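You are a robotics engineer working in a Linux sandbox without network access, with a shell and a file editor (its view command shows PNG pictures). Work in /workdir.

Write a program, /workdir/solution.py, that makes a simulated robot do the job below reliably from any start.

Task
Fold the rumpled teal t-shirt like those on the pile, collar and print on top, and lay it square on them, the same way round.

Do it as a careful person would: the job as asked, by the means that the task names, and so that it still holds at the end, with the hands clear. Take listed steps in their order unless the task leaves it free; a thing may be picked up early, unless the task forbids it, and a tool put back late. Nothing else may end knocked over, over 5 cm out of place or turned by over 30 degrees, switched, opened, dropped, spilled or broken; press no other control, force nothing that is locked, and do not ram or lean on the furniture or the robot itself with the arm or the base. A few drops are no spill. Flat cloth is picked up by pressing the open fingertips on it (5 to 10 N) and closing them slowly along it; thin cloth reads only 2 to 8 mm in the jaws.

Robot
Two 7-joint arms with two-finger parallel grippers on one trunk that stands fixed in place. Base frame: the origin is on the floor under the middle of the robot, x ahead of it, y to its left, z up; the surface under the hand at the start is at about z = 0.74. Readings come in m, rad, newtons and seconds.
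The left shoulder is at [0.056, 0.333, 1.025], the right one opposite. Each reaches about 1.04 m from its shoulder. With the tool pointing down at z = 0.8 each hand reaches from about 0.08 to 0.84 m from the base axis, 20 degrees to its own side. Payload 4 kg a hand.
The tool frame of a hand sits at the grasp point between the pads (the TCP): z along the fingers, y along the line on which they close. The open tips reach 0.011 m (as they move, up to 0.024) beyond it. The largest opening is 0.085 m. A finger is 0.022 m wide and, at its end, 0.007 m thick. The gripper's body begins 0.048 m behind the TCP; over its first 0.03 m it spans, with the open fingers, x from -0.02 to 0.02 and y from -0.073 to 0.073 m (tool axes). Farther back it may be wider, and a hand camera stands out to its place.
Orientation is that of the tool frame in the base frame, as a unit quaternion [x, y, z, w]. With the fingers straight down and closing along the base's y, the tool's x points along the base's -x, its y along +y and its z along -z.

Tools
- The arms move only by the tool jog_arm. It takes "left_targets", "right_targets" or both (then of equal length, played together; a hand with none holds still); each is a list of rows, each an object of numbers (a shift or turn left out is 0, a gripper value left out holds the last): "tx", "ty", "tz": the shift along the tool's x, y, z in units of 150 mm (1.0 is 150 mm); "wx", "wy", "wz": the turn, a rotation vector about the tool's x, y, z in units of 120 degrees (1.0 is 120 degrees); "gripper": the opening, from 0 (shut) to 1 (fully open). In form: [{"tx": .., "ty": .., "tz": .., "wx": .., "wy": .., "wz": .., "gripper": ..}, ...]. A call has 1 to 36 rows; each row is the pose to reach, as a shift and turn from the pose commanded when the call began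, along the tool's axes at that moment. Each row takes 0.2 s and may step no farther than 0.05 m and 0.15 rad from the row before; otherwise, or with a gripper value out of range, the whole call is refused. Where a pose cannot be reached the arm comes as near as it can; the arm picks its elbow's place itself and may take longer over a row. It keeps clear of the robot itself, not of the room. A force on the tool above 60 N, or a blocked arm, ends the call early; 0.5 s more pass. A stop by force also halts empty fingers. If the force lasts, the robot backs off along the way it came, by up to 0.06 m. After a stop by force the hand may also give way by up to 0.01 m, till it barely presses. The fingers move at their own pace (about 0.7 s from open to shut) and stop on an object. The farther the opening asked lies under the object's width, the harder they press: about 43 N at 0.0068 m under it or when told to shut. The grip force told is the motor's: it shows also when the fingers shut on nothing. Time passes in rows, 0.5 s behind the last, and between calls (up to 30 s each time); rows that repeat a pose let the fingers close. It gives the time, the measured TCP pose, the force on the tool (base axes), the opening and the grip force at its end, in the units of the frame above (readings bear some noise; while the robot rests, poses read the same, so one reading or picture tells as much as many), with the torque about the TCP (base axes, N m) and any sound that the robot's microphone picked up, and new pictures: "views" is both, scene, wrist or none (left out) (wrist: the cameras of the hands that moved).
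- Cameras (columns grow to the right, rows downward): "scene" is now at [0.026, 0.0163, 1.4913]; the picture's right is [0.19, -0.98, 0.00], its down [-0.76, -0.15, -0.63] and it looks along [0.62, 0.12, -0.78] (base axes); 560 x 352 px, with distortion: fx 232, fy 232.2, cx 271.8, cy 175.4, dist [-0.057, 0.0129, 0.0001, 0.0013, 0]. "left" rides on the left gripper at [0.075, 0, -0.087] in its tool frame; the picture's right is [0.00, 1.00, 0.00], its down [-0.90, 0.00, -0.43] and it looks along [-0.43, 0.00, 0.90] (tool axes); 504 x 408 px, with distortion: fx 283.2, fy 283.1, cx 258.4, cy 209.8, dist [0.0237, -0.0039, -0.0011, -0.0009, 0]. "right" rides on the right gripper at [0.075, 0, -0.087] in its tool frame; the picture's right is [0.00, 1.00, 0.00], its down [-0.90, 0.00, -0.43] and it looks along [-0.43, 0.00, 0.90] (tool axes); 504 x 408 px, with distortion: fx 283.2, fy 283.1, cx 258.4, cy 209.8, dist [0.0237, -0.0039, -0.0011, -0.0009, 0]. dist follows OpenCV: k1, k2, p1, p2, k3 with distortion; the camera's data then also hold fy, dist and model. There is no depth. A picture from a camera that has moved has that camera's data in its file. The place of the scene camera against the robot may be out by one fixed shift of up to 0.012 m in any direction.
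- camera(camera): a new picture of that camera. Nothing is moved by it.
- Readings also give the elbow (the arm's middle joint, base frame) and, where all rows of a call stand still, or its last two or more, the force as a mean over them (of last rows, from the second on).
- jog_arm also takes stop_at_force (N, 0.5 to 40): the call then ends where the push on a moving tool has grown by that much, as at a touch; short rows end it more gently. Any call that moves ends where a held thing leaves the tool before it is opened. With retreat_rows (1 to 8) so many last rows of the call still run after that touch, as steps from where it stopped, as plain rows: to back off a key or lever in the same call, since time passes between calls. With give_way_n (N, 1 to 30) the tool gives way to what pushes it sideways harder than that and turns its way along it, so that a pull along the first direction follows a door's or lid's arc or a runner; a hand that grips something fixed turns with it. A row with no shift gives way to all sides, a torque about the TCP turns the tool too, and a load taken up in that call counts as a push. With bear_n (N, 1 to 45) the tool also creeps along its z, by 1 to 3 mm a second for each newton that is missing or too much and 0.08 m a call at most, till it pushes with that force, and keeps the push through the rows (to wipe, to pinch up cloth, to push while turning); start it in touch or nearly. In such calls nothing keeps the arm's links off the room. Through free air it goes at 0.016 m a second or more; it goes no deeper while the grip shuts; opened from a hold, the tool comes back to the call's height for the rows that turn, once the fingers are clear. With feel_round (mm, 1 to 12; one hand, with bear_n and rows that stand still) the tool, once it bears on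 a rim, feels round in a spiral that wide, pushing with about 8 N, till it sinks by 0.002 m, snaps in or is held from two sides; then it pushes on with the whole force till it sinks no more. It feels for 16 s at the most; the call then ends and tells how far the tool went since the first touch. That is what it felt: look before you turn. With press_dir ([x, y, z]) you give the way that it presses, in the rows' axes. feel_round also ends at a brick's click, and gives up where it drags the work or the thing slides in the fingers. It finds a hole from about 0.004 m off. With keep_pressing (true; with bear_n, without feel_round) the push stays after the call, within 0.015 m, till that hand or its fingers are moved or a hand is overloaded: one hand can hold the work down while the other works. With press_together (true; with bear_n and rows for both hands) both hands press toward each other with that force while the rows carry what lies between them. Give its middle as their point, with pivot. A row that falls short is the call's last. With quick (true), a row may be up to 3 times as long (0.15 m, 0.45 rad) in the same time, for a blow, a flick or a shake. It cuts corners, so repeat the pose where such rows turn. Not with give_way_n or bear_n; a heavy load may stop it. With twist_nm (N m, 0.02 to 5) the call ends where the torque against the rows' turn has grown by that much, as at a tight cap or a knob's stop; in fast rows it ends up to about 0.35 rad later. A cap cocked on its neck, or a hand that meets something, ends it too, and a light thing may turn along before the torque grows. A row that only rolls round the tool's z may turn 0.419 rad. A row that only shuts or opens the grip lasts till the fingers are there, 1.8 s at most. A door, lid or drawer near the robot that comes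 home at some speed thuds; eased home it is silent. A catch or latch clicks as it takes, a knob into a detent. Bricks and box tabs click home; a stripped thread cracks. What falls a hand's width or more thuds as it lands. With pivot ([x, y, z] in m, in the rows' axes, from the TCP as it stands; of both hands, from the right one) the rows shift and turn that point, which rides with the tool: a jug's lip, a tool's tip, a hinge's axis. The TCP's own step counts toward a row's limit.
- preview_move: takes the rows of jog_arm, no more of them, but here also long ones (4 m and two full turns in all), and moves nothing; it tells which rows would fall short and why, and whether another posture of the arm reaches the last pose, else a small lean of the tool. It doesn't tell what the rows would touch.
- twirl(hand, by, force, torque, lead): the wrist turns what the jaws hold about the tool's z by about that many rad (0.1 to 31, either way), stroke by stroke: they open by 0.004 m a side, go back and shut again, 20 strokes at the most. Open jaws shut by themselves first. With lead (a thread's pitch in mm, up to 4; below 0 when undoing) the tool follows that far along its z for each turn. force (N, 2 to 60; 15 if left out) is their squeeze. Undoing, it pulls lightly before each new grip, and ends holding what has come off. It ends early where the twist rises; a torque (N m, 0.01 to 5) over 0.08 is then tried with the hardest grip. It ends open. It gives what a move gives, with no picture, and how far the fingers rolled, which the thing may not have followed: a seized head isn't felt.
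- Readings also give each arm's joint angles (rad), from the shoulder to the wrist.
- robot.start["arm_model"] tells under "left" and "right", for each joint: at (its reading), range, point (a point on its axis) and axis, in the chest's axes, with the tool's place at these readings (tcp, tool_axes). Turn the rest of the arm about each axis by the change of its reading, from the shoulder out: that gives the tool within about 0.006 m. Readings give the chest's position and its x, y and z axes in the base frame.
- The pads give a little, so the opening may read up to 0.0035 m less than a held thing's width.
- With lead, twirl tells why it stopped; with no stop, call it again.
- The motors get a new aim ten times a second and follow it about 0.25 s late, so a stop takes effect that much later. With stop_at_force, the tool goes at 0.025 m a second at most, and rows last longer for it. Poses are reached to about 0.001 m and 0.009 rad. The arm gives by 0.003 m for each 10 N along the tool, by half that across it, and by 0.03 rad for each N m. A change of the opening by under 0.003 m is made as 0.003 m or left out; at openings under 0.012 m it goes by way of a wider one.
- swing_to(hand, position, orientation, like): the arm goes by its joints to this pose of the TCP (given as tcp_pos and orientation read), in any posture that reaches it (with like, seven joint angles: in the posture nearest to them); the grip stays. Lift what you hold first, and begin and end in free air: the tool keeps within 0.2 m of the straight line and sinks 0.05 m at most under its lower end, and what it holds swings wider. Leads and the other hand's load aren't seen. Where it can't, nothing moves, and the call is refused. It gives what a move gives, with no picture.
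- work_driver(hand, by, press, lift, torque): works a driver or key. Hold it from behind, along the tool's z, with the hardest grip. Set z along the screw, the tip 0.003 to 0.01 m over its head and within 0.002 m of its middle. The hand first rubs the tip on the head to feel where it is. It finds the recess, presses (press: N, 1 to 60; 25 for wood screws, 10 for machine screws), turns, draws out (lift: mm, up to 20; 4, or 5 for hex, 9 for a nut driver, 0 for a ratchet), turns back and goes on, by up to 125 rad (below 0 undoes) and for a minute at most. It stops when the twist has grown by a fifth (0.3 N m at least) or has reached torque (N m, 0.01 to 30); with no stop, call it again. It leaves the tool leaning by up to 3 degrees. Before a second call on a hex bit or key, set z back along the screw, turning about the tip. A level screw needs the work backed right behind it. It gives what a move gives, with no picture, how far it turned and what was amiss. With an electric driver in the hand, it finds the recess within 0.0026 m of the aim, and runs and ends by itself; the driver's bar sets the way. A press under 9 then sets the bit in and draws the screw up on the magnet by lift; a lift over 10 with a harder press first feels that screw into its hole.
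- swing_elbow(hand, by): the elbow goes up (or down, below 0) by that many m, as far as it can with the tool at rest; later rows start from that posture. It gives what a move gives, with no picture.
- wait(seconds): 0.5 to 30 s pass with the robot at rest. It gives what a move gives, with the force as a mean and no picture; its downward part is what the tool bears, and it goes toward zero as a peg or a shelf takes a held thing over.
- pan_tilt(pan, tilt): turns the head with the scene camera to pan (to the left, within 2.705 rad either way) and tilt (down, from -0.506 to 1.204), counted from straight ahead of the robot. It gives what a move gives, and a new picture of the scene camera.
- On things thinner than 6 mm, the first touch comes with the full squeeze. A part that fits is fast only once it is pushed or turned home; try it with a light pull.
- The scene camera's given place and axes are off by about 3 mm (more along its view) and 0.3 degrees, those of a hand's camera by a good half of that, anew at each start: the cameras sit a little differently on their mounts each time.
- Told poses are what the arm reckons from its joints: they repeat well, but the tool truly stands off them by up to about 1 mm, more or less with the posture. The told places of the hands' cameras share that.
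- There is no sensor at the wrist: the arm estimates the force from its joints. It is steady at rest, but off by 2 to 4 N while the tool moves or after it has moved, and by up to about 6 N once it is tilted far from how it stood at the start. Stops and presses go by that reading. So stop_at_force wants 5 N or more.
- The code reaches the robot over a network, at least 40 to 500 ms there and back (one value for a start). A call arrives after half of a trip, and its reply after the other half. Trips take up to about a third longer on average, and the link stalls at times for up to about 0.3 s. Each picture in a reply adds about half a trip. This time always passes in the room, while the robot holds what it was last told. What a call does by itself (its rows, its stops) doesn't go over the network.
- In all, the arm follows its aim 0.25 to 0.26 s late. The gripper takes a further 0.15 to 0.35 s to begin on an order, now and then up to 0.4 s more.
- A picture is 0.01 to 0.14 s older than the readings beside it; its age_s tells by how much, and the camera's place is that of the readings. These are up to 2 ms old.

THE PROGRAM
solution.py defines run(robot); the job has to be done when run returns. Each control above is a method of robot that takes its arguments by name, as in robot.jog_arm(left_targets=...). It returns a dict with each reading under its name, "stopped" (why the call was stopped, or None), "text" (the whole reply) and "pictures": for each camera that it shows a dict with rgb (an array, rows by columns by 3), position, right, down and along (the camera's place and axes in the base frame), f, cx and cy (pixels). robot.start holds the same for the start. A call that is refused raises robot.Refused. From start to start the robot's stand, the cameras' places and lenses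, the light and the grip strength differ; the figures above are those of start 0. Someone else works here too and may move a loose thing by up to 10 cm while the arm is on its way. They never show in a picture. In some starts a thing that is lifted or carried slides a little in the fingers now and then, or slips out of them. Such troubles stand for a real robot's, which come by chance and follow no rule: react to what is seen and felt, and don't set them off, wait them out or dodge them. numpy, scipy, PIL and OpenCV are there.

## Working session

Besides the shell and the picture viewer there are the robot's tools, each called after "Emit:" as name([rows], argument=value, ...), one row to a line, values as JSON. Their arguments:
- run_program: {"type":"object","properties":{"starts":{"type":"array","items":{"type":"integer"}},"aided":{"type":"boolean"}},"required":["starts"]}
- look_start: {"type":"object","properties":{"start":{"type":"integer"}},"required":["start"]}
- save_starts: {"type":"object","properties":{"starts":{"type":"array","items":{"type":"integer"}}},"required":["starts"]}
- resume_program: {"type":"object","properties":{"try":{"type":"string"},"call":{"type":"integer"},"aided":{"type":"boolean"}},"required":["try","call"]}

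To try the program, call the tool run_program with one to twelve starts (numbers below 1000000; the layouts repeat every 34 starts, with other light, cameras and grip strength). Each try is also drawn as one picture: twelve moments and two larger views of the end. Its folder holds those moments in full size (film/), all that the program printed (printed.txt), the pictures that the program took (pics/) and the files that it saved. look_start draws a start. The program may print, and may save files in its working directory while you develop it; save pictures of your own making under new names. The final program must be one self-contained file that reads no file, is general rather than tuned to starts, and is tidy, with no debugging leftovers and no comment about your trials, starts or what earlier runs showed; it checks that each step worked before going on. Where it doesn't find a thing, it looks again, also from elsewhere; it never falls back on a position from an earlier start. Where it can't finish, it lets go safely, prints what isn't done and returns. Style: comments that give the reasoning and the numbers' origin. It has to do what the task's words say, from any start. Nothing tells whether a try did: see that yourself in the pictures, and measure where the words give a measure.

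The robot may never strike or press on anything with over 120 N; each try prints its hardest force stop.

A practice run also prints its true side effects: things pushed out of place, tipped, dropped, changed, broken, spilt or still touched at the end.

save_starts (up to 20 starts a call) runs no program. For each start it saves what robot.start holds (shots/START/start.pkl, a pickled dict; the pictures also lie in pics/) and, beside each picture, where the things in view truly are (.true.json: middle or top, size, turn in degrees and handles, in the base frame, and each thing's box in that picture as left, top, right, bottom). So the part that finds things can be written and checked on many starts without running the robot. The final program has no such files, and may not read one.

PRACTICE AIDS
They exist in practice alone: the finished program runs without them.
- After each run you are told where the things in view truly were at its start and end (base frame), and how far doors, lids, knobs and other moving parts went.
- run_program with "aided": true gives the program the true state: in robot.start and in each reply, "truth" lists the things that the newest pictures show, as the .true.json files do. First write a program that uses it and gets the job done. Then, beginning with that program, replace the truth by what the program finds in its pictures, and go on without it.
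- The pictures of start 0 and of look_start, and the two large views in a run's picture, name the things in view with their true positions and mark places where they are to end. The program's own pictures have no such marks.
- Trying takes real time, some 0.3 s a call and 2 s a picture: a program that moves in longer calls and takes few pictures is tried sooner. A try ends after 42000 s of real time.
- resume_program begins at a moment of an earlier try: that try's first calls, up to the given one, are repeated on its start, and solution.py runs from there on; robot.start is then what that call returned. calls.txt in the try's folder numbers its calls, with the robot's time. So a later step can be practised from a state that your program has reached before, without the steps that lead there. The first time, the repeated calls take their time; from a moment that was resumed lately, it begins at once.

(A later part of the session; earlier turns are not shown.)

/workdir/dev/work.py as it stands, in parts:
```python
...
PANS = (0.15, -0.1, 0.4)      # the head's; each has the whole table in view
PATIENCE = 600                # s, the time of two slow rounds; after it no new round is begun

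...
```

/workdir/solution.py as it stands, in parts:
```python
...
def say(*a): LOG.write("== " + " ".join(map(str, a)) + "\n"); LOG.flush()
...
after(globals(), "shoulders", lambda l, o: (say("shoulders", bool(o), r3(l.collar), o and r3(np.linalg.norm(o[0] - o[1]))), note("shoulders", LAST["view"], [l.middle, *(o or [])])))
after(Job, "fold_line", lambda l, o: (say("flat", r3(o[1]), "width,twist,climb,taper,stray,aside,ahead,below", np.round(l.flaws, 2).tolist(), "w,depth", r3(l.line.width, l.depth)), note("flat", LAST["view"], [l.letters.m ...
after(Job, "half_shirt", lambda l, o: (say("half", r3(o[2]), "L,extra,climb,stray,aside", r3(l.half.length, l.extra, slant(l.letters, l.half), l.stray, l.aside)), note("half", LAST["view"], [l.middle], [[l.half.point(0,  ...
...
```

Emit:
run_program(starts=[29,30,31,0,4,23,26,19,22,27,18,32], aided=true)

```text
start 29: the program crashed; ended at 185 s after 56 calls; force stops 0; side effects: none; picture: runs/017_start29/film.png
truly, at the start (base frame, m): teal t-shirt middle [0.465, 0.029, 0.781], its own corners (two of the hem, then the upper outer ends) [[0.605, -0.001, 0.742], [0.466, 0.011, 0.741], [0.543, 0.114, 0.743], [0.542, -0.042, 0.741]], the middle of its top edge [0.325, 0.024, 0.749], 13% lying open; folded teal t-shirt middle [0.404, 0.466, 0.769], turned -89.0 degrees; folded teal t-shirt middle [0.409, 0.472, 0.75], turned -91.0 degrees
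truly, at the end (base frame, m): teal t-shirt middle [0.539, -0.018, 0.746], its own corners (two of the hem, then the upper outer ends) [[0.894, -0.227, 0.745], [0.888, 0.197, 0.742], [0.392, 0.204, 0.741], [0.393, -0.234, 0.741]], the middle of its top edge [0.259, -0.008, 0.742], 87% lying open
Traceback (most recent call last):
  File "solution.py", line 1260, in run
    _run(Spy(robot))
    ~~~~^^^^^^^^^^^^
  File "solution.py", line 1163, in run
    job.next_step()
    ~~~~~~~~~~~~~^^
  File "solution.py", line 1140, in next_step
    if letters is not None and self.go_on(Box(letters.mean(0), self.collar)):
                               ~~~~~~~~~~^^^^^^^^^^^^^^^^^^^^^^^^^^^^^^^^^^^
  File "solution.py", line 1118, in go_on
    return (self.shaken > 0 and self.halve(chest, 0.4 + 0.3 * self.shaken)
                                ~~~~~~~~~~^^^^^^^^^^^^^^^^^^^^^^^^^^^^^^^^
  File "solution.py", line 1227, in g
    try: out = f(*a, **k)
               ~^^^^^^^^^
  File "solution.py", line 982, in halve
    line, flaw = self.fold_line(mask, letters, chest.angle)
                 ~~~~~~~~~~~~~~^^^^^^^^^^^^^^^^^^^^^^^^^^^^
  File "solution.py", line 1268, in _fl
    _fold_line(self, *a); raise EndOfExperiment("flat look taken")
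                          ^^^^^^^^^^^^^^^^^^^^^^^^^^^^^^^^^^^^^^^^
<run_path>.EndOfExperiment: flat look taken

start 30: the program crashed; ended at 230 s after 72 calls; force stops 0; side effects: none; picture: runs/017_start30/film.png
truly, at the start (base frame, m): teal t-shirt middle [0.461, 0.026, 0.781], its own corners (two of the hem, then the upper outer ends) [[0.53, 0.151, 0.742], [0.479, 0.023, 0.741], [0.402, 0.125, 0.743], [0.551, 0.08, 0.741]], the middle of its top edge [0.426, -0.109, 0.749], 13% lying open; folded teal t-shirt middle [0.403, 0.466, 0.769], turned -89.0 degrees; folded teal t-shirt middle [0.409, 0.473, 0.75], turned -91.0 degrees
truly, at the end (base frame, m): teal t-shirt middle [0.568, -0.015, 0.746], its own corners (two of the hem, then the upper outer ends) [[0.219, 0.204, 0.758], [0.285, -0.213, 0.759], [0.704, -0.186, 0.741], [0.712, 0.111, 0.757]], the middle of its top edge [0.862, -0.021, 0.742], 80% lying open
Setback: stopped in row 18 (left hand): the held thing left the tool; the commanded pose is now the measured one
Traceback (most recent call last):
  File "solution.py", line 1260, in run
    _run(Spy(robot))
    ~~~~^^^^^^^^^^^^
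  File "solution.py", line 1163, in run
    job.next_step()
    ~~~~~~~~~~~~~^^
  File "solution.py", line 1140, in next_step
    if letters is not None and self.go_on(Box(letters.mean(0), self.collar)):
                               ~~~~~~~~~~^^^^^^^^^^^^^^^^^^^^^^^^^^^^^^^^^^^
  File "solution.py", line 1118, in go_on
    return (self.shaken > 0 and self.halve(chest, 0.4 + 0.3 * self.shaken)
                                ~~~~~~~~~~^^^^^^^^^^^^^^^^^^^^^^^^^^^^^^^^
  File "solution.py", line 1227, in g
    try: out = f(*a, **k)
               ~^^^^^^^^^
  File "solution.py", line 982, in halve
    line, flaw = self.fold_line(mask, letters, chest.angle)
                 ~~~~~~~~~~~~~~^^^^^^^^^^^^^^^^^^^^^^^^^^^^
  File "solution.py", line 1268, in _fl
    _fold_line(self, *a); raise EndOfExperiment("flat look taken")
                          ^^^^^^^^^^^^^^^^^^^^^^^^^^^^^^^^^^^^^^^^
<run_path>.EndOfExperiment: flat look taken

start 31: the program crashed; ended at 190 s after 56 calls; force stops 0; side effects: none; picture: runs/017_start31/film.png
truly, at the start (base frame, m): teal t-shirt middle [0.466, 0.029, 0.781], its own corners (two of the hem, then the upper outer ends) [[0.591, -0.04, 0.742], [0.462, 0.011, 0.741], [0.565, 0.088, 0.743], [0.519, -0.061, 0.741]], the middle of its top edge [0.331, 0.065, 0.749], 13% lying open; folded teal t-shirt middle [0.403, 0.466, 0.769], turned -89.0 degrees; folded teal t-shirt middle [0.409, 0.473, 0.75], turned -91.0 degrees
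truly, at the end (base frame, m): teal t-shirt middle [0.543, -0.017, 0.746], its own corners (two of the hem, then the upper outer ends) [[0.891, -0.172, 0.747], [0.891, 0.218, 0.742], [0.433, 0.224, 0.768], [0.432, -0.242, 0.741]], the middle of its top edge [0.249, -0.025, 0.742], 84% lying open
Traceback (most recent call last):
  File "solution.py", line 1260, in run
    _run(Spy(robot))
    ~~~~^^^^^^^^^^^^
  File "solution.py", line 1163, in run
    job.next_step()
    ~~~~~~~~~~~~~^^
  File "solution.py", line 1140, in next_step
    if letters is not None and self.go_on(Box(letters.mean(0), self.collar)):
                               ~~~~~~~~~~^^^^^^^^^^^^^^^^^^^^^^^^^^^^^^^^^^^
  File "solution.py", line 1118, in go_on
    return (self.shaken > 0 and self.halve(chest, 0.4 + 0.3 * self.shaken)
                                ~~~~~~~~~~^^^^^^^^^^^^^^^^^^^^^^^^^^^^^^^^
  File "solution.py", line 1227, in g
    try: out = f(*a, **k)
               ~^^^^^^^^^
  File "solution.py", line 982, in halve
    line, flaw = self.fold_line(mask, letters, chest.angle)
                 ~~~~~~~~~~~~~~^^^^^^^^^^^^^^^^^^^^^^^^^^^^
  File "solution.py", line 1268, in _fl
    _fold_line(self, *a); raise EndOfExperiment("flat look taken")
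                          ^^^^^^^^^^^^^^^^^^^^^^^^^^^^^^^^^^^^^^^^
<run_path>.EndOfExperiment: flat look taken

start 0: the program crashed; ended at 179 s after 56 calls; force stops 0; side effects: none; picture: runs/017_start0/film.png
truly, at the start (base frame, m): teal t-shirt middle [0.564, 0.129, 0.781], its own corners (two of the hem, then the upper outer ends) [[0.707, 0.132, 0.742], [0.57, 0.112, 0.741], [0.62, 0.229, 0.743], [0.655, 0.077, 0.741]], the middle of its top edge [0.429, 0.092, 0.749], 13% lying open; folded teal t-shirt middle [0.504, 0.566, 0.769], turned -89.0 degrees; folded teal t-shirt middle [0.509, 0.572, 0.75], turned -91.0 degrees
truly, at the end (base frame, m): teal t-shirt middle [0.636, 0.066, 0.745], its own corners (two of the hem, then the upper outer ends) [[0.997, -0.161, 0.751], [0.983, 0.289, 0.75], [0.513, 0.26, 0.741], [0.501, -0.132, 0.741]], the middle of its top edge [0.346, 0.055, 0.742], 87% lying open
Traceback (most recent call last):
  File "solution.py", line 1260, in run
    _run(Spy(robot))
    ~~~~^^^^^^^^^^^^
  File "solution.py", line 1163, in run
    job.next_step()
    ~~~~~~~~~~~~~^^
  File "solution.py", line 1140, in next_step
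    if letters is not None and self.go_on(Box(letters.mean(0), self.collar)):
                               ~~~~~~~~~~^^^^^^^^^^^^^^^^^^^^^^^^^^^^^^^^^^^
  File "solution.py", line 1118, in go_on
    return (self.shaken > 0 and self.halve(chest, 0.4 + 0.3 * self.shaken)
                                ~~~~~~~~~~^^^^^^^^^^^^^^^^^^^^^^^^^^^^^^^^
  File "solution.py", line 1227, in g
    try: out = f(*a, **k)
               ~^^^^^^^^^
  File "solution.py", line 982, in halve
    line, flaw = self.fold_line(mask, letters, chest.angle)
                 ~~~~~~~~~~~~~~^^^^^^^^^^^^^^^^^^^^^^^^^^^^
  File "solution.py", line 1268, in _fl
    _fold_line(self, *a); raise EndOfExperiment("flat look taken")
                          ^^^^^^^^^^^^^^^^^^^^^^^^^^^^^^^^^^^^^^^^
<run_path>.EndOfExperiment: flat look taken

start 4: the program crashed; ended at 192 s after 56 calls; force stops 0; side effects: none; picture: runs/017_start4/film.png
truly, at the start (base frame, m): teal t-shirt middle [0.468, 0.027, 0.781], its own corners (two of the hem, then the upper outer ends) [[0.504, -0.111, 0.742], [0.453, 0.017, 0.741], [0.579, -0.005, 0.743], [0.439, -0.074, 0.741]], the middle of its top edge [0.402, 0.15, 0.749], 13% lying open; folded teal t-shirt middle [0.404, 0.466, 0.769], turned -89.0 degrees; folded teal t-shirt middle [0.409, 0.472, 0.75], turned -91.0 degrees
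truly, at the end (base frame, m): teal t-shirt middle [0.583, -0.019, 0.747], its own corners (two of the hem, then the upper outer ends) [[0.247, 0.168, 0.781], [0.251, -0.224, 0.759], [0.705, -0.225, 0.746], [0.713, 0.175, 0.741]], the middle of its top edge [0.878, 0.001, 0.742], 82% lying open
Traceback (most recent call last):
  File "solution.py", line 1260, in run
    _run(Spy(robot))
    ~~~~^^^^^^^^^^^^
  File "solution.py", line 1163, in run
    job.next_step()
    ~~~~~~~~~~~~~^^
  File "solution.py", line 1140, in next_step
    if letters is not None and self.go_on(Box(letters.mean(0), self.collar)):
                               ~~~~~~~~~~^^^^^^^^^^^^^^^^^^^^^^^^^^^^^^^^^^^
  File "solution.py", line 1118, in go_on
    return (self.shaken > 0 and self.halve(chest, 0.4 + 0.3 * self.shaken)
                                ~~~~~~~~~~^^^^^^^^^^^^^^^^^^^^^^^^^^^^^^^^
  File "solution.py", line 1227, in g
    try: out = f(*a, **k)
               ~^^^^^^^^^
  File "solution.py", line 982, in halve
    line, flaw = self.fold_line(mask, letters, chest.angle)
                 ~~~~~~~~~~~~~~^^^^^^^^^^^^^^^^^^^^^^^^^^^^
  File "solution.py", line 1268, in _fl
    _fold_line(self, *a); raise EndOfExperiment("flat look taken")
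                          ^^^^^^^^^^^^^^^^^^^^^^^^^^^^^^^^^^^^^^^^
<run_path>.EndOfExperiment: flat look taken

start 23: the program crashed; ended at 170 s after 56 calls; force stops 0; side effects: none; picture: runs/017_start23/film.png
truly, at the start (base frame, m): teal t-shirt middle [0.517, 0.078, 0.781], its own corners (two of the hem, then the upper outer ends) [[0.632, -0.005, 0.742], [0.511, 0.062, 0.741], [0.622, 0.125, 0.743], [0.558, -0.018, 0.741]], the middle of its top edge [0.387, 0.131, 0.749], 13% lying open; folded teal t-shirt middle [0.454, 0.516, 0.769], turned -89.0 degrees; folded teal t-shirt middle [0.459, 0.522, 0.75], turned -91.0 degrees
truly, at the end (base frame, m): teal t-shirt middle [0.621, 0.029, 0.746], its own corners (two of the hem, then the upper outer ends) [[0.258, 0.233, 0.748], [0.276, -0.2, 0.742], [0.775, -0.171, 0.741], [0.756, 0.253, 0.741]], the middle of its top edge [0.91, 0.032, 0.742], 84% lying open
Traceback (most recent call last):
  File "solution.py", line 1260, in run
    _run(Spy(robot))
    ~~~~^^^^^^^^^^^^
  File "solution.py", line 1163, in run
    job.next_step()
    ~~~~~~~~~~~~~^^
  File "solution.py", line 1140, in next_step
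    if letters is not None and self.go_on(Box(letters.mean(0), self.collar)):
                               ~~~~~~~~~~^^^^^^^^^^^^^^^^^^^^^^^^^^^^^^^^^^^
  File "solution.py", line 1118, in go_on
    return (self.shaken > 0 and self.halve(chest, 0.4 + 0.3 * self.shaken)
                                ~~~~~~~~~~^^^^^^^^^^^^^^^^^^^^^^^^^^^^^^^^
  File "solution.py", line 1227, in g
    try: out = f(*a, **k)
               ~^^^^^^^^^
  File "solution.py", line 982, in halve
    line, flaw = self.fold_line(mask, letters, chest.angle)
                 ~~~~~~~~~~~~~~^^^^^^^^^^^^^^^^^^^^^^^^^^^^
  File "solution.py", line 1268, in _fl
    _fold_line(self, *a); raise EndOfExperiment("flat look taken")
                          ^^^^^^^^^^^^^^^^^^^^^^^^^^^^^^^^^^^^^^^^
<run_path>.EndOfExperiment: flat look taken

start 26: the program crashed; ended at 217 s after 68 calls; force stops 0; side effects: none; picture: runs/017_start26/film.png
truly, at the start (base frame, m): teal t-shirt middle [0.463, 0.022, 0.781], its own corners (two of the hem, then the upper outer ends) [[0.354, 0.114, 0.742], [0.47, 0.038, 0.741], [0.354, -0.017, 0.743], [0.429, 0.121, 0.741]], the middle of its top edge [0.589, -0.04, 0.749], 13% lying open; folded teal t-shirt middle [0.404, 0.466, 0.769], turned -89.0 degrees; folded teal t-shirt middle [0.409, 0.472, 0.75], turned -91.0 degrees
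truly, at the end (base frame, m): teal t-shirt middle [0.437, -0.051, 0.747], its own corners (two of the hem, then the upper outer ends) [[0.789, -0.153, 0.742], [0.656, 0.202, 0.753], [0.27, 0.212, 0.755], [0.372, -0.158, 0.746]], the middle of its top edge [0.281, -0.11, 0.752], 71% lying open
Setback: stopped in row 4 (left hand): the held thing left the tool; the commanded pose is now the measured one
The shirt is not spread neatly; beginning anew.
Traceback (most recent call last):
  File "solution.py", line 1260, in run
    _run(Spy(robot))
    ~~~~^^^^^^^^^^^^
  File "solution.py", line 1163, in run
    job.next_step()
    ~~~~~~~~~~~~~^^
  File "solution.py", line 1146, in next_step
    self.spread(self.take_chest() if found else self.take_off_pile())
                ~~~~~~~~~~~~~~~^^
  File "solution.py", line 1275, in _tc
    if self.stage == "spread": raise EndOfExperiment("new round")
                               ^^^^^^^^^^^^^^^^^^^^^^^^^^^^^^^^^^
<run_path>.EndOfExperiment: new round

start 19: the program crashed; ended at 170 s after 56 calls; force stops 0; side effects: none; picture: runs/017_start19/film.png
truly, at the start (base frame, m): teal t-shirt middle [0.464, 0.028, 0.781], its own corners (two of the hem, then the upper outer ends) [[0.604, 0.055, 0.742], [0.472, 0.013, 0.741], [0.502, 0.137, 0.743], [0.562, -0.007, 0.741]], the middle of its top edge [0.336, -0.03, 0.749], 13% lying open; folded teal t-shirt middle [0.404, 0.466, 0.769], turned -89.0 degrees; folded teal t-shirt middle [0.409, 0.472, 0.75], turned -91.0 degrees
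truly, at the end (base frame, m): teal t-shirt middle [0.605, 0.003, 0.746], its own corners (two of the hem, then the upper outer ends) [[0.269, 0.251, 0.742], [0.308, -0.17, 0.746], [0.707, -0.217, 0.746], [0.74, 0.176, 0.741]], the middle of its top edge [0.903, -0.035, 0.742], 81% lying open
Traceback (most recent call last):
  File "solution.py", line 1260, in run
    _run(Spy(robot))
    ~~~~^^^^^^^^^^^^
  File "solution.py", line 1163, in run
    job.next_step()
    ~~~~~~~~~~~~~^^
  File "solution.py", line 1140, in next_step
    if letters is not None and self.go_on(Box(letters.mean(0), self.collar)):
                               ~~~~~~~~~~^^^^^^^^^^^^^^^^^^^^^^^^^^^^^^^^^^^
  File "solution.py", line 1118, in go_on
    return (self.shaken > 0 and self.halve(chest, 0.4 + 0.3 * self.shaken)
                                ~~~~~~~~~~^^^^^^^^^^^^^^^^^^^^^^^^^^^^^^^^
  File "solution.py", line 1227, in g
    try: out = f(*a, **k)
               ~^^^^^^^^^
  File "solution.py", line 982, in halve
    line, flaw = self.fold_line(mask, letters, chest.angle)
                 ~~~~~~~~~~~~~~^^^^^^^^^^^^^^^^^^^^^^^^^^^^
  File "solution.py", line 1268, in _fl
    _fold_line(self, *a); raise EndOfExperiment("flat look taken")
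                          ^^^^^^^^^^^^^^^^^^^^^^^^^^^^^^^^^^^^^^^^
<run_path>.EndOfExperiment: flat look taken

start 22: the program crashed; ended at 174 s after 56 calls; force stops 0; side effects: none; picture: runs/017_start22/film.png
truly, at the start (base frame, m): teal t-shirt middle [0.463, 0.022, 0.781], its own corners (two of the hem, then the upper outer ends) [[0.367, 0.128, 0.742], [0.472, 0.037, 0.741], [0.35, -0.002, 0.743], [0.442, 0.125, 0.741]], the middle of its top edge [0.579, -0.056, 0.749], 13% lying open; folded teal t-shirt middle [0.403, 0.466, 0.769], turned -89.0 degrees; folded teal t-shirt middle [0.409, 0.473, 0.75], turned -91.0 degrees
truly, at the end (base frame, m): teal t-shirt middle [0.539, -0.022, 0.747], its own corners (two of the hem, then the upper outer ends) [[0.884, -0.242, 0.743], [0.865, 0.183, 0.753], [0.418, 0.186, 0.748], [0.405, -0.216, 0.747]], the middle of its top edge [0.267, -0.007, 0.742], 83% lying open
Traceback (most recent call last):
  File "solution.py", line 1260, in run
    _run(Spy(robot))
    ~~~~^^^^^^^^^^^^
  File "solution.py", line 1163, in run
    job.next_step()
    ~~~~~~~~~~~~~^^
  File "solution.py", line 1140, in next_step
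    if letters is not None and self.go_on(Box(letters.mean(0), self.collar)):
                               ~~~~~~~~~~^^^^^^^^^^^^^^^^^^^^^^^^^^^^^^^^^^^
  File "solution.py", line 1118, in go_on
    return (self.shaken > 0 and self.halve(chest, 0.4 + 0.3 * self.shaken)
                                ~~~~~~~~~~^^^^^^^^^^^^^^^^^^^^^^^^^^^^^^^^
  File "solution.py", line 1227, in g
    try: out = f(*a, **k)
               ~^^^^^^^^^
  File "solution.py", line 982, in halve
    line, flaw = self.fold_line(mask, letters, chest.angle)
                 ~~~~~~~~~~~~~~^^^^^^^^^^^^^^^^^^^^^^^^^^^^
  File "solution.py", line 1268, in _fl
    _fold_line(self, *a); raise EndOfExperiment("flat look taken")
                          ^^^^^^^^^^^^^^^^^^^^^^^^^^^^^^^^^^^^^^^^
<run_path>.EndOfExperiment: flat look taken

start 27: the program crashed; ended at 173 s after 56 calls; force stops 0; side effects: none; picture: runs/017_start27/film.png
truly, at the start (base frame, m): teal t-shirt middle [0.463, 0.022, 0.781], its own corners (two of the hem, then the upper outer ends) [[0.359, 0.119, 0.742], [0.471, 0.038, 0.741], [0.353, -0.011, 0.743], [0.434, 0.122, 0.741]], the middle of its top edge [0.585, -0.047, 0.749], 13% lying open; folded teal t-shirt middle [0.404, 0.466, 0.769], turned -89.0 degrees; folded teal t-shirt middle [0.409, 0.472, 0.75], turned -91.0 degrees
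truly, at the end (base frame, m): teal t-shirt middle [0.531, -0.031, 0.749], its own corners (two of the hem, then the upper outer ends) [[0.86, -0.255, 0.742], [0.875, 0.142, 0.745], [0.299, 0.166, 0.757], [0.421, -0.28, 0.75]], the middle of its top edge [0.274, -0.018, 0.742], 77% lying open
Traceback (most recent call last):
  File "solution.py", line 1260, in run
    _run(Spy(robot))
    ~~~~^^^^^^^^^^^^
  File "solution.py", line 1163, in run
    job.next_step()
    ~~~~~~~~~~~~~^^
  File "solution.py", line 1140, in next_step
    if letters is not None and self.go_on(Box(letters.mean(0), self.collar)):
                               ~~~~~~~~~~^^^^^^^^^^^^^^^^^^^^^^^^^^^^^^^^^^^
  File "solution.py", line 1118, in go_on
    return (self.shaken > 0 and self.halve(chest, 0.4 + 0.3 * self.shaken)
                                ~~~~~~~~~~^^^^^^^^^^^^^^^^^^^^^^^^^^^^^^^^
  File "solution.py", line 1227, in g
    try: out = f(*a, **k)
               ~^^^^^^^^^
  File "solution.py", line 982, in halve
    line, flaw = self.fold_line(mask, letters, chest.angle)
                 ~~~~~~~~~~~~~~^^^^^^^^^^^^^^^^^^^^^^^^^^^^
  File "solution.py", line 1268, in _fl
    _fold_line(self, *a); raise EndOfExperiment("flat look taken")
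                          ^^^^^^^^^^^^^^^^^^^^^^^^^^^^^^^^^^^^^^^^
<run_path>.EndOfExperiment: flat look taken

start 18: the program crashed; ended at 253 s after 74 calls; force stops 0; side effects: crew shirt is still touched; picture: runs/017_start18/film.png
truly, at the start (base frame, m): teal t-shirt middle [0.515, 0.071, 0.781], its own corners (two of the hem, then the upper outer ends) [[0.378, 0.112, 0.742], [0.515, 0.089, 0.741], [0.431, -0.008, 0.743], [0.443, 0.148, 0.741]], the middle of its top edge [0.655, 0.065, 0.749], 13% lying open; folded teal t-shirt middle [0.454, 0.516, 0.769], turned -89.0 degrees; folded teal t-shirt middle [0.459, 0.522, 0.75], turned -91.0 degrees
truly, at the end (base frame, m): teal t-shirt middle [0.599, 0.045, 1.081], its own corners (two of the hem, then the upper outer ends) [[0.682, 0.15, 1.38], [0.627, -0.048, 1.397], [0.565, -0.121, 0.873], [0.64, 0.167, 0.876]], the middle of its top edge [0.579, 0.042, 0.822], 15% lying open
Setback: stopped in row 22 (right hand): the held thing left the tool; the commanded pose is now the measured one
Traceback (most recent call last):
  File "solution.py", line 1260, in run
    _run(Spy(robot))
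    ~~~~^^^^^^^^^^^^
  File "solution.py", line 1163, in run
    job.next_step()
    ~~~~~~~~~~~~~^^
  File "solution.py", line 1146, in next_step
    self.spread(self.take_chest() if found else self.take_off_pile())
    ~~~~~~~~~~~^^^^^^^^^^^^^^^^^^^^^^^^^^^^^^^^^^^^^^^^^^^^^^^^^^^^^^
  File "solution.py", line 1227, in g
    try: out = f(*a, **k)
               ~^^^^^^^^^
  File "solution.py", line 911, in spread
    span = self.stretch(np.array([0.62, self.mid]), math.pi / 2, HANG, 0, 0.33, 0.52)
  File "solution.py", line 1227, in g
    try: out = f(*a, **k)
               ~^^^^^^^^^
  File "solution.py", line 775, in stretch
    self.carry(pair(middle, angle, min(least, self.span()), z, yaw))
    ~~~~~~~~~~^^^^^^^^^^^^^^^^^^^^^^^^^^^^^^^^^^^^^^^^^^^^^^^^^^^^^^
  File "solution.py", line 763, in carry
    reply = self.arms.move({h: [p[h] for p in pairs] for h in HANDS}, **how)
  File "solution.py", line 221, in move
    return self.play(rows, views, **how)
           ~~~~~~~~~^^^^^^^^^^^^^^^^^^^^
  File "solution.py", line 242, in play
    reply = self.take(self.robot.jog_arm(**call, **how))
                      ~~~~~~~~~~~~~~~~~~^^^^^^^^^^^^^^^
  File "solution.py", line 1194, in jog_arm
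    def jog_arm(s, **k): return s.call("jog_arm", **k)
                                ~~~~~~^^^^^^^^^^^^^^^^
  File "solution.py", line 1271, in _c
    if r.get("clock", 0) > 250: raise EndOfExperiment("time")
                                ^^^^^^^^^^^^^^^^^^^^^^^^^^^^^
<run_path>.EndOfExperiment: time

start 32: the program crashed; ended at 180 s after 56 calls; force stops 0; side effects: none; picture: runs/017_start32/film.png
truly, at the start (base frame, m): teal t-shirt middle [0.463, 0.028, 0.781], its own corners (two of the hem, then the upper outer ends) [[0.593, 0.087, 0.742], [0.474, 0.015, 0.741], [0.475, 0.143, 0.743], [0.567, 0.016, 0.741]], the middle of its top edge [0.352, -0.058, 0.749], 13% lying open; folded teal t-shirt middle [0.403, 0.466, 0.769], turned -89.0 degrees; folded teal t-shirt middle [0.409, 0.473, 0.75], turned -91.0 degrees
truly, at the end (base frame, m): teal t-shirt middle [0.58, -0.001, 0.746], its own corners (two of the hem, then the upper outer ends) [[0.235, 0.224, 0.742], [0.319, -0.201, 0.751], [0.678, -0.28, 0.741], [0.742, 0.192, 0.744]], the middle of its top edge [0.876, -0.027, 0.742], 81% lying open
Traceback (most recent call last):
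  File "solution.py", line 1260, in run
    _run(Spy(robot))
    ~~~~^^^^^^^^^^^^
  File "solution.py", line 1163, in run
    job.next_step()
    ~~~~~~~~~~~~~^^
  File "solution.py", line 1140, in next_step
    if letters is not None and self.go_on(Box(letters.mean(0), self.collar)):
                               ~~~~~~~~~~^^^^^^^^^^^^^^^^^^^^^^^^^^^^^^^^^^^
  File "solution.py", line 1118, in go_on
    return (self.shaken > 0 and self.halve(chest, 0.4 + 0.3 * self.shaken)
                                ~~~~~~~~~~^^^^^^^^^^^^^^^^^^^^^^^^^^^^^^^^
  File "solution.py", line 1227, in g
    try: out = f(*a, **k)
               ~^^^^^^^^^
  File "solution.py", line 982, in halve
    line, flaw = self.fold_line(mask, letters, chest.angle)
                 ~~~~~~~~~~~~~~^^^^^^^^^^^^^^^^^^^^^^^^^^^^
  File "solution.py", line 1268, in _fl
    _fold_line(self, *a); raise EndOfExperiment("flat look taken")
                          ^^^^^^^^^^^^^^^^^^^^^^^^^^^^^^^^^^^^^^^^
<run_path>.EndOfExperiment: flat look taken
```

```bash
cd /workdir; cat dev/core.py dev/work.py > solution.py; for r in runs/017_start*; do echo "--- $r"; grep -E "== (clear|lay|span|shoulders|flat|MISSED|put_down|.*raised|grip)" $r/log.txt | sed 's/== //; s/width,twist,climb,taper,stray,aside,ahead,below//' | tr '\n' ';' | sed 's/grip /g/g; s/span /s/g'; echo; grep -oE "^[0-9]+ \[[0-9.]+\|[0-9]+\]" $r/log.txt | tail -1; done; cat dev/v12.py dev/v13.py
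```

```text
--- runs/017_start0
g[6.7];clearance 0.145;g[6.1];s0.535;lay [0.322, 0.124, 0.754] True False 79;g[4.5];s0.57;lay [0.341, 0.155, 0.818] True True 106;g[4.8];s0.412;shoulders True [0.175] [0.357];g[3.2, 3.5];s0.374;flat [0.556]  [0.16, 0.08, 0.0, 0.02, 0.1, 0.56, 0.48, -0.51] w,depth [0.464, 0.161];
56 [178.8|2923]
--- runs/017_start18
g[8.0];clearance 0.068;g[8.4];s0.516;lay [0.27, 0.425, 1.109] False False 80;clearance 0.046;g[8.0];stretch raised Upset('stopped in row 22 (right hand): the held thing left the tool; the commanded pose is now the measured one');take_hem raised Upset('stopped in row 22 (right hand): the held thing left the tool; the commanded pose is now the measured one');spread raised Upset('stopped in row 22 (right hand): the held thing left the tool; the commanded pose is now the measured one');put_down -> None rumpled 124;g[6.7];clearance 0.157;g[6.3];s0.576;lay [0.327, 0.438, 1.203] False False 169;clearance 0.098;g[6.7];s0.604;lay [0.332, 0.138, 0.792] True False 206;g[2.3];s0.637;lay [0.38, 0.2, 0.946] True True 234;g[7.1];
74 [252.8|3788]
--- runs/017_start19
g[6.6];clearance 0.2;g[6.6];s0.546;lay [0.389, -0.123, 0.899] True False 79;g[7.3];s0.592;lay [0.378, -0.194, 0.936] True True 105;g[4.9];s0.459;shoulders True [0.158] [0.359];g[7.3, 6.3];s0.354;flat [0.791]  [0.3, 0.79, 0.21, 0.12, 0.18, 0.28, 0.21, -0.03] w,depth [0.466, 0.167];
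56 [169.9|2756]
--- runs/017_start22
g[8.8];clearance 0.085;g[6.1];s0.557;lay [0.321, -0.177, 0.807] True False 80;g[6.7];s0.571;lay [0.327, -0.183, 0.825] True True 107;g[4.0];s0.4;shoulders True [0.142] [0.351];g[3.2, 3.2];s0.386;flat [0.936]  [0.18, 0.94, 0.19, 0.22, 0.17, 0.0, 0.77, -0.38] w,depth [0.462, 0.172];
56 [174.2|2778]
--- runs/017_start23
g[7.2];clearance 0.19;g[6.4];s0.576;lay [0.329, 0.155, 0.794] True False 79;g[3.2];s0.56;lay [0.363, 0.181, 0.885] True True 105;g[6.4];s0.439;shoulders True [0.175] [0.352];g[6.4, 5.2];s0.367;flat [1.028]  [0.39, 1.03, 0.33, 0.16, 0.12, 0.14, 0.48, -0.6] w,depth [0.443, 0.171];
56 [169.8|2859]
--- runs/017_start26
g[7.5];clearance 0.065;g[3.2];s0.571;lay [0.274, -0.152, 0.683] True False 77;g[7.5];stretch raised Upset('stopped in row 4 (left hand): the held thing left the tool; the commanded pose is now the measured one');take_hem raised Upset('stopped in row 4 (left hand): the held thing left the tool; the commanded pose is now the measured one');spread raised Upset('stopped in row 4 (left hand): the held thing left the tool; the commanded pose is now the measured one');put_down -> None rumpled 104;g[4.0];clearance 0.0;g[7.5];s0.72;lay [0.29, 0.198, 0.766] True False 147;g[5.5];s0.627;lay [0.351, 0.06, 0.776] True True 174;g[6.7];s0.429;shoulders False [0.287] None;
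68 [216.9|3350]
--- runs/017_start27
g[8.0];clearance 0.109;g[6.0];s0.554;lay [0.246, -0.113, 0.591] True False 78;g[7.2];s0.564;lay [0.363, -0.215, 0.921] True True 104;g[2.8];s0.453;shoulders True [0.162] [0.305];g[7.2, 6.8];s0.332;flat [1.309]  [0.96, 0.56, 0.28, 0.77, 0.13, 1.25, 1.31, -0.22] w,depth [0.42, 0.183];
56 [172.7|2809]
--- runs/017_start29
g[8.0];clearance 0.073;g[2.7];s0.559;lay [0.359, 0.18, 0.877] True False 84;g[3.6];s0.577;lay [0.34, 0.174, 0.833] True True 112;g[3.6];s0.444;shoulders True [0.162] [0.357];g[3.6, 4.0];s0.394;flat [1.05]  [0.22, 1.05, 0.03, 0.11, 0.08, 0.14, 0.63, -0.45] w,depth [0.467, 0.171];
56 [184.7|3051]
--- runs/017_start30
g[8.0];clearance 0.2;g[7.2];stretch raised Upset('stopped in row 18 (left hand): the held thing left the tool; the commanded pose is now the measured one');take_hem raised Upset('stopped in row 18 (left hand): the held thing left the tool; the commanded pose is now the measured one');spread raised Upset('stopped in row 18 (left hand): the held thing left the tool; the commanded pose is now the measured one');put_down -> None rumpled 88;g[8.8];clearance 0.2;g[6.8];s0.567;lay [0.405, -0.204, 0.998] True False 134;g[5.2];s0.537;lay [0.298, -0.125, 0.711] True True 161;g[6.4];s0.367;shoulders True [0.173] [0.346];g[3.6, 6.0];s0.362;flat [0.306]  [0.01, 0.31, 0.2, 0.15, 0.16, 0.0, 0.26, -0.16] w,depth [0.454, 0.17];
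72 [229.9|3576]
--- runs/017_start31
g[6.4];clearance 0.085;g[2.7];s0.547;lay [0.345, 0.17, 0.848] True False 85;g[3.2];s0.564;lay [0.339, 0.171, 0.836] True True 113;g[5.6];s0.417;shoulders True [0.167] [0.351];g[5.2, 4.0];s0.36;flat [0.644]  [0.36, 0.64, 0.31, 0.08, 0.18, 0.14, 0.38, -0.54] w,depth [0.469, 0.163];
56 [189.8|3082]
--- runs/017_start32
g[6.0];clearance 0.148;g[2.7];s0.567;lay [0.381, -0.152, 0.896] True False 83;g[4.0];s0.582;lay [0.329, -0.159, 0.798] True True 110;g[2.4];s0.435;shoulders True [0.162] [0.353];g[5.2, 4.0];s0.369;flat [0.694]  [0.1, 0.26, 0.01, 0.02, 0.13, 0.69, 0.18, 0.1] w,depth [0.462, 0.168];
56 [179.2|2908]
--- runs/017_start4
g[7.6];clearance 0.17;g[6.0];s0.535;lay [0.32, 0.111, 0.745] True False 86;g[3.6];s0.576;lay [0.419, 0.185, 1.007] True True 114;g[5.2];s0.452;shoulders True [0.175] [0.352];g[6.0, 4.8];s0.357;flat [0.459]  [0.15, 0.46, 0.23, 0.05, 0.14, 0.42, 0.42, -0.18] w,depth [0.449, 0.174];
56 [191.8|3068]
import sys,glob,re
from PIL import Image,ImageDraw
run=f'/workdir/runs/{sys.argv[1]}_start{sys.argv[2]}'
fs=sorted(glob.glob(run+'/n*.png'),key=lambda f:int(re.search(r'/n(\d+)_',f)[1]))
skip=sys.argv[3].split(',') if len(sys.argv)>3 else []
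fs=[f for f in fs if not any(k in f.split('/')[-1] for k in skip if k)]
if len(sys.argv)>4: a,b=map(int,sys.argv[4].split(':')); fs=[f for f in fs if a<=int(re.search(r'/n(\d+)_',f)[1])<=b]
w,h=340,260; cols=6
S=Image.new('RGB',(w*cols,h*-(-len(fs)//cols)))
for k,f in enumerate(fs): S.paste(Image.open(f).resize((w,h),Image.LANCZOS),(w*(k%cols),h*(k//cols)))
S.save('t.png')
import sys,glob,re
from PIL import Image
fs=[]
for s in sys.argv[2].split(','):
    run=f'/workdir/runs/{sys.argv[1]}_start{s}'
    fs+=[f for f in sorted(glob.glob(run+'/n*.png'),key=lambda f:int(re.search(r'/n(\d+)_',f)[1])) if 'shoulders' in f or 'flat' in f]
w,h=330,380; cols=6
S=Image.new('RGB',(w*cols,h*-(-len(fs)//cols)))
for k,f in enumerate(fs): S.paste(Image.open(f).crop((160,0,490,380)),(w*(k%cols),h*(k//cols)))
S.save('t.png')
```

```bash
cd /workdir/dev; python3 v13.py 017 0,19,22,23,27,29,30,31,32,4,26; for s in 18 26 30; do echo "-- $s"; grep -v "^      " ../runs/017_start$s/log.txt | grep -B7 -m1 "stretch raised" | cut -c1-200; done
```

```text
-- 18
28 [94.0|1533] L[0.55, 0.328, 1.167] F[-1, -1, -1] o4.4 R[0.42, -0.423, 1.064] F[0, 1, -1] o45.1 
29 [97.5|1617] L[0.55, 0.328, 1.167] F[-1, 1, 2] o4.4 R[0.577, 0.071, 0.929] F[0, 1, 0] o45.1 
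30 [99.3|1657] L[0.55, 0.328, 1.167] F[-1, 1, 1] o4.4 R[0.592, 0.06, 0.77] F[2, -1, 0] o45.1 
31 [102.4|1736] L[0.55, 0.328, 1.167] F[-1, 1, 1] o4.4 R[0.592, 0.06, 0.767] F[1, 0, 8] o8.0 
== grip [8.0]
32 [106.7|1849] L[0.706, 0.414, 1.241] F[-1, -1, 1] o4.4 R[0.814, -0.017, 1.229] F[2, 2, 0] o6.3 
33 [111.9|1970] L[0.678, 0.518, 1.242] F[0, 1, 2] o4.4 R[0.842, -0.12, 1.23] F[2, 2, 1] o0.0 stopped in row 22 (right hand): the held thing left the tool; the commanded pose is now the measured one
== stretch raised Upset('stopped in row 22 (right hand): the held thing left the tool; the commanded pose is now the measured one')
-- 26
== lay [0.274, -0.152, 0.683] True False 77
26 [81.5|1321] L[0.418, 0.421, 1.062] F[-1, -1, 2] o46.0 R[0.204, -0.339, 0.822] F[1, -2, 1] o4.5 
27 [84.6|1414] L[0.536, -0.01, 0.928] F[-2, 0, 1] o46.0 R[0.204, -0.339, 0.822] F[0, -2, 1] o4.5 
28 [86.3|1466] L[0.534, -0.017, 0.77] F[0, 1, 3] o46.0 R[0.204, -0.339, 0.822] F[1, -3, 1] o4.5 
29 [89.4|1577] L[0.536, -0.018, 0.766] F[0, -1, 8] o7.5 R[0.204, -0.339, 0.822] F[1, -3, 1] o4.5 
== grip [7.5]
30 [90.9|1632] L[0.584, -0.006, 0.851] F[-1, 0, 0] o0.0 R[0.287, -0.349, 0.904] F[0, -1, 0] o4.5 stopped in row 4 (left hand): the held thing left the tool; the commanded pose is now the measured one
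== stretch raised Upset('stopped in row 4 (left hand): the held thing left the tool; the commanded pose is now the measured one')
-- 30
18 [57.9|609] L[0.42, 0.421, 1.063] F[2, -1, 1] o45.6 R[0.549, -0.308, 1.011] F[-1, 1, -1] o7.2 
19 [61.6|735] L[0.586, 0.066, 0.933] F[0, 0, 1] o45.6 R[0.549, -0.308, 1.012] F[-1, 1, -1] o6.8 
20 [64.1|819] L[0.59, 0.066, 0.768] F[0, 0, 1] o45.6 R[0.549, -0.308, 1.012] F[-1, 1, -1] o6.8 
21 [67.3|938] L[0.592, 0.066, 0.767] F[0, 0, 9] o7.2 R[0.549, -0.308, 1.012] F[-1, 1, -1] o6.8 
== grip [7.2]
22 [71.0|1070] L[0.779, 0.036, 1.23] F[1, -1, 1] o5.6 R[0.67, -0.391, 1.24] F[-1, 2, -1] o6.8 
23 [75.1|1218] L[0.802, 0.118, 1.23] F[0, -4, 2] o0.0 R[0.648, -0.475, 1.241] F[-1, 1, -1] o7.2 stopped in row 18 (left hand): the held thing left the tool; the commanded pose is now the measured one
== stretch raised Upset('stopped in row 18 (left hand): the held thing left the tool; the commanded pose is now the measured one')
```

View /workdir/dev/t.png

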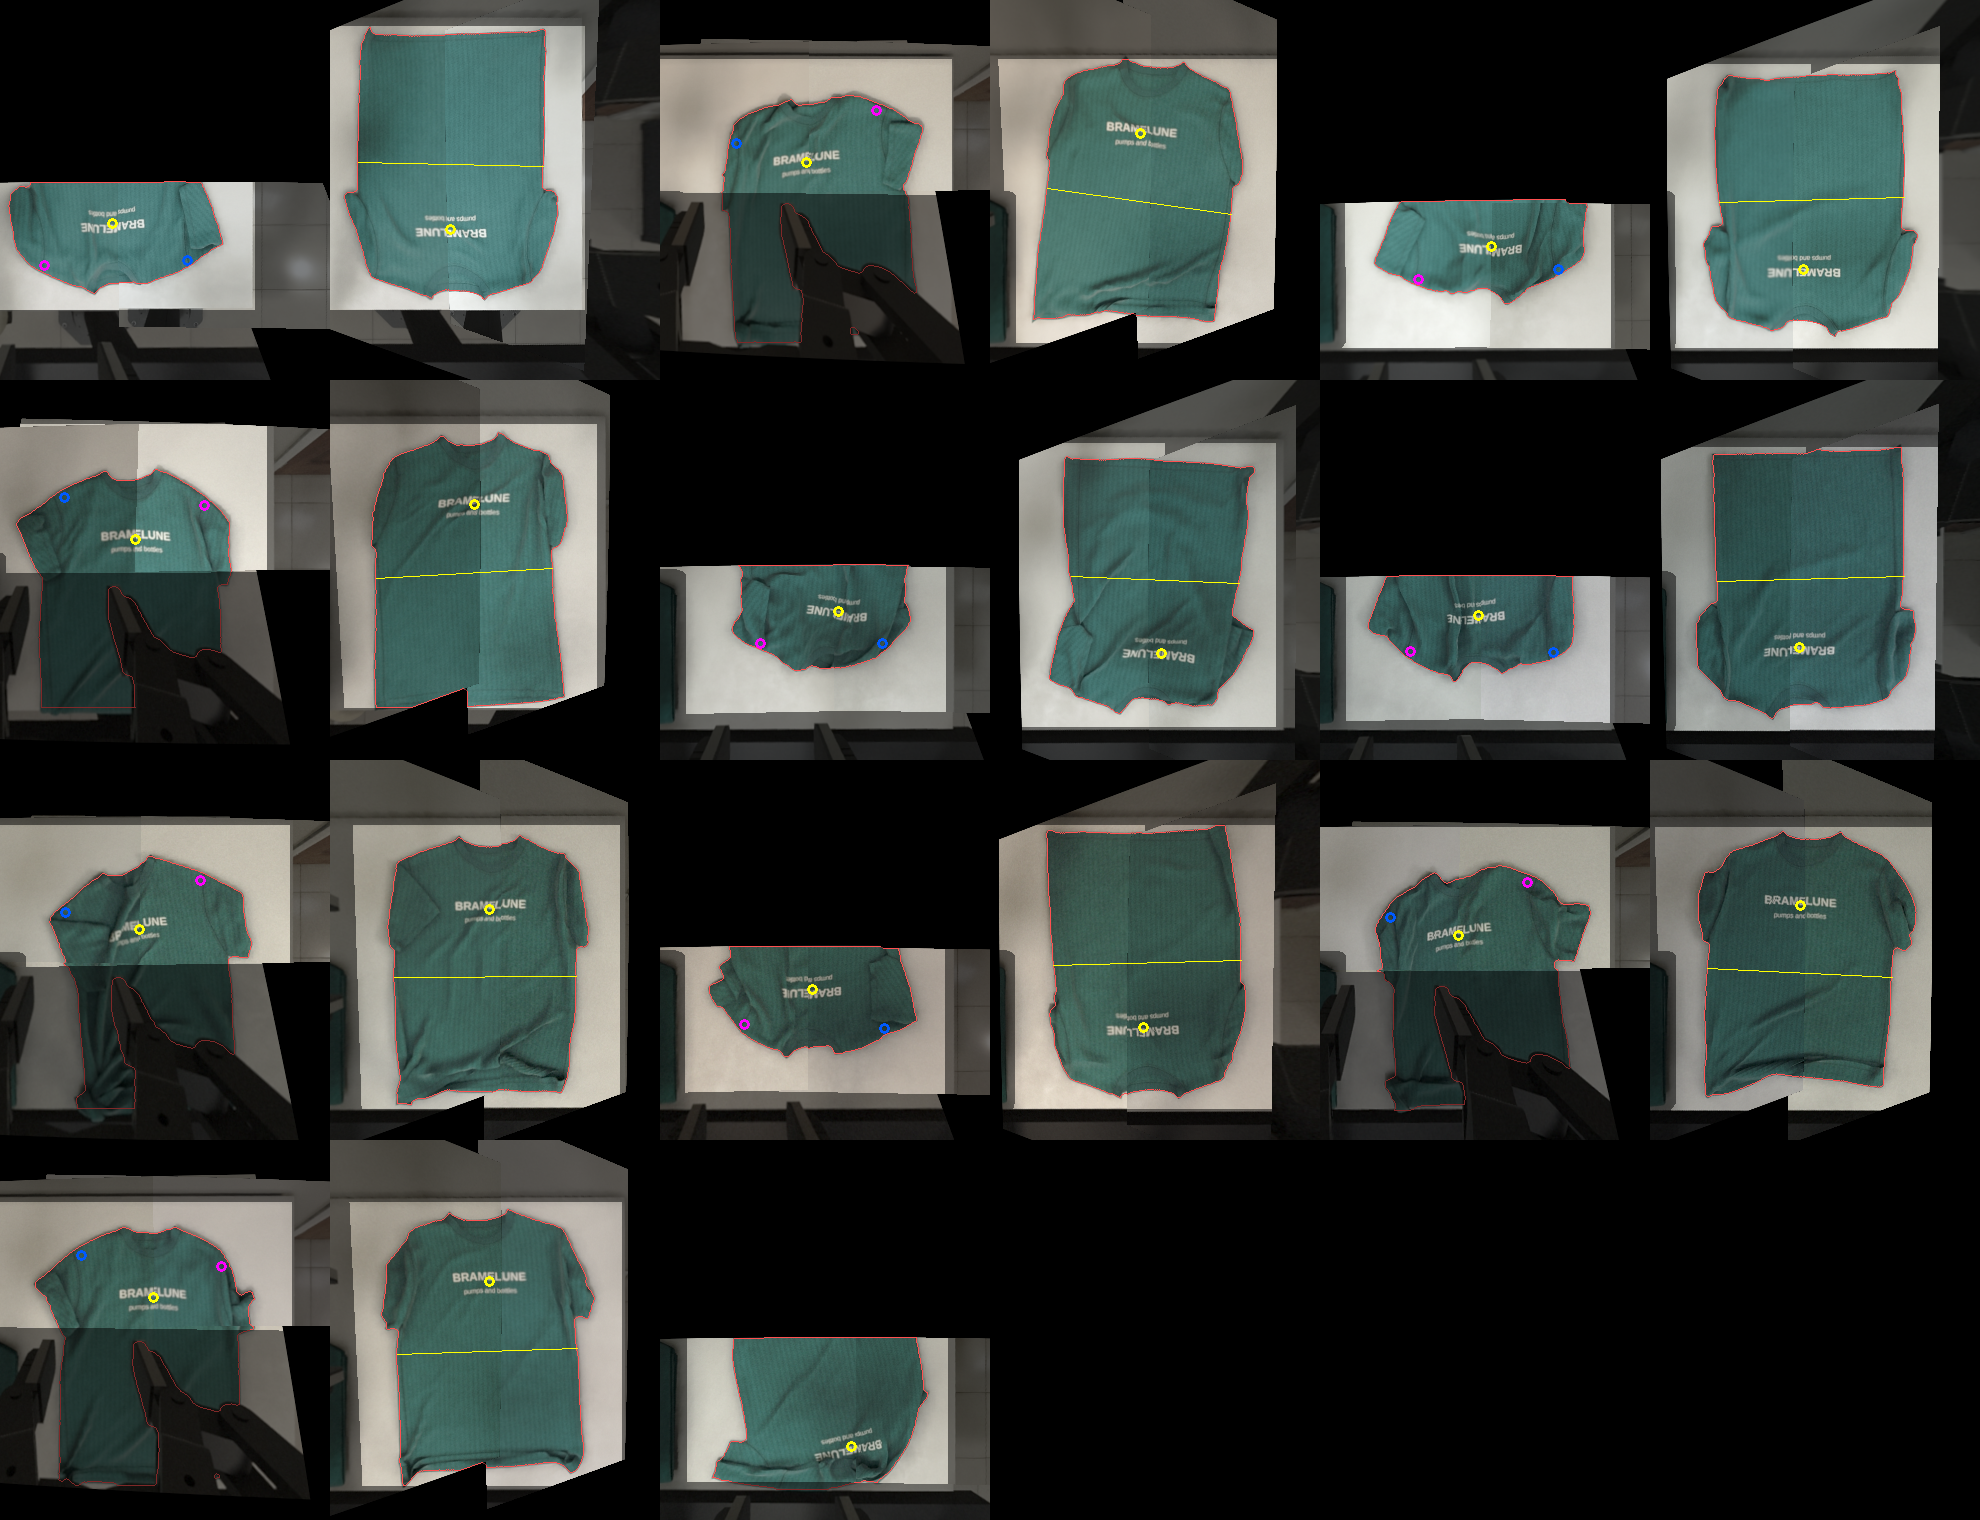

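```bash
cd /workdir/dev; python3 - <<'EOF'
s=open('work.py').read()
old="PATIENCE = 600                # s, the time of two slow rounds; after it no new round is begun"
assert old in s
open('work.py','w').write(s.replace(old,"PATIENCE = 800                # s, the time of three rounds; after it no new round is begun"))
EOF
cat core.py work.py > ../solution.py; cp core.py old/core_018.py; cp work.py old/work_018.py; cd ..; python3 -m py_compile solution.py && diff dev/old/work_016.py dev/work.py | head -120; grep -c "EndOfExperiment\|say(" solution.py
```

```text
11c11
< PATIENCE = 600                # s, the time of two slow rounds; after it no new round is begun
---
> PATIENCE = 800                # s, the time of three rounds; after it no new round is begun
308a309,316
>     def clearance(self, xy):
>         """How high over the table the shirt ends that hangs at xy, up to 0.2 m. The higher its end,
>         the further off the head sees it against the table."""
>         eye = self.arms.pictures["scene"]["position"]
>         cloth = morph(self.view("scene").cloth, cv2.MORPH_OPEN, CELL) & (np.abs(PLAN[..., 1] - xy[1]) < 0.13)
>         end = PLAN[cloth][:, 0].min(initial=self.near + DEPTH)
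>         return np.clip((eye[2] - self.table) * (end - xy[0]) / (end - eye[0]), 0, 0.2)
> 
310,311c318,319
<         """Let the shirt hang from one hand, then draw out two thirds of it, going down no faster than
<         along, so that its lowest corner lies alone on the other hand's side."""
---
>         """Let the shirt hang from one hand, lower it till it touches, and drag it out, so that its lowest
>         corner lies alone on the other hand's side. Going down half as fast as along keeps that flat."""
312a321
>         start, end = np.array([0.55, self.mid - 0.19 * side]), np.array([0.55, self.mid + 0.29 * side])
314,316c323,326
<                to((0.55, self.mid - 0.19 * side), self.table + HANG, 0, lean=(0, 0)),
<                to((0.55, self.mid + 0.29 * side), self.table + 0.29)]
<         self.arms.move({hand: way, free: [self.park(free)] * 3}, views="scene")
---
>                to(start, self.table + HANG, 0, lean=(0, 0))]
>         self.arms.move({hand: way, free: [self.park(free)] * 2}, views="scene")
>         touch = self.table + HANG - self.clearance(start)
>         self.arms.move({hand: [to(z=touch), to(end, touch - 0.26)]}, views="scene")
326,329c336,339
<         better = None
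<         for _ in range(5):
<             # Hung by its chest, a shirt's lowest point is a corner of the hem.
<             if not better:
---
>         corner = None
>         for _ in range(6):
>             # Hung by its chest, a shirt's lowest point is on the hem, at or near a corner.
>             if not corner:
331,332c341,342
<             self.take_corner(lower, better or corner_toward((0, SIDE[lower])))
<             # Hung by chest and corner, some 0.55 m apart, its lowest point is the hem's other corner,
---
>             self.take_corner(lower, corner or corner_toward((0, SIDE[lower])))
>             # Hung by these two points, some 0.55 m apart, its lowest point is the hem's other corner,
339a350
>             free = corner_toward(outward, within(tip, 0.1))
341,344c352,356
<             # A corner that lies more toward the chest than ahead belongs to a sleeve. One that lies much
<             # closer than the hem is wide tells that the hand has a bunch; it had better take that one.
<             of_hem = abs(aside) < ahead
<             if of_hem and 0.55 < math.hypot(ahead, aside) / (BODY * self.pile.width) < 1.15:
---
>             # A corner that lies more toward the chest than ahead, or too far off, belongs to a sleeve.
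>             # One that lies much closer than the hem is wide tells that the hand has a bunch.
>             share = math.hypot(ahead, aside) / (BODY * self.pile.width)
>             of_hem = abs(aside) < ahead and share < 1.15
>             if corner and of_hem and share > 0.65:
346c358
<                 self.take_corner(upper, corner_toward(outward))
---
>                 self.take_corner(upper, free)
347a360,361
>             # Only a corner that has hung free lies single and flat. So the first pinch, which may hold a
>             # pleat, is always given up for it, and the corner that this frees is laid out in its turn.
349c363
<             better = corner_toward(outward, within(tip, 0.1)) if of_hem and not better else None
---
>             corner = free if of_hem else None
422c436
<         flaws = (abs(line.width - BODY * self.pile.width) / 0.05,             # pleats along the body
---
>         flaws = (abs(line.width - BODY * self.pile.width) / 0.04,             # pleats along the body
546d559
<             arms.move({"left": [above]})
547a561
>             arms.move({"left": [above]})
0
```

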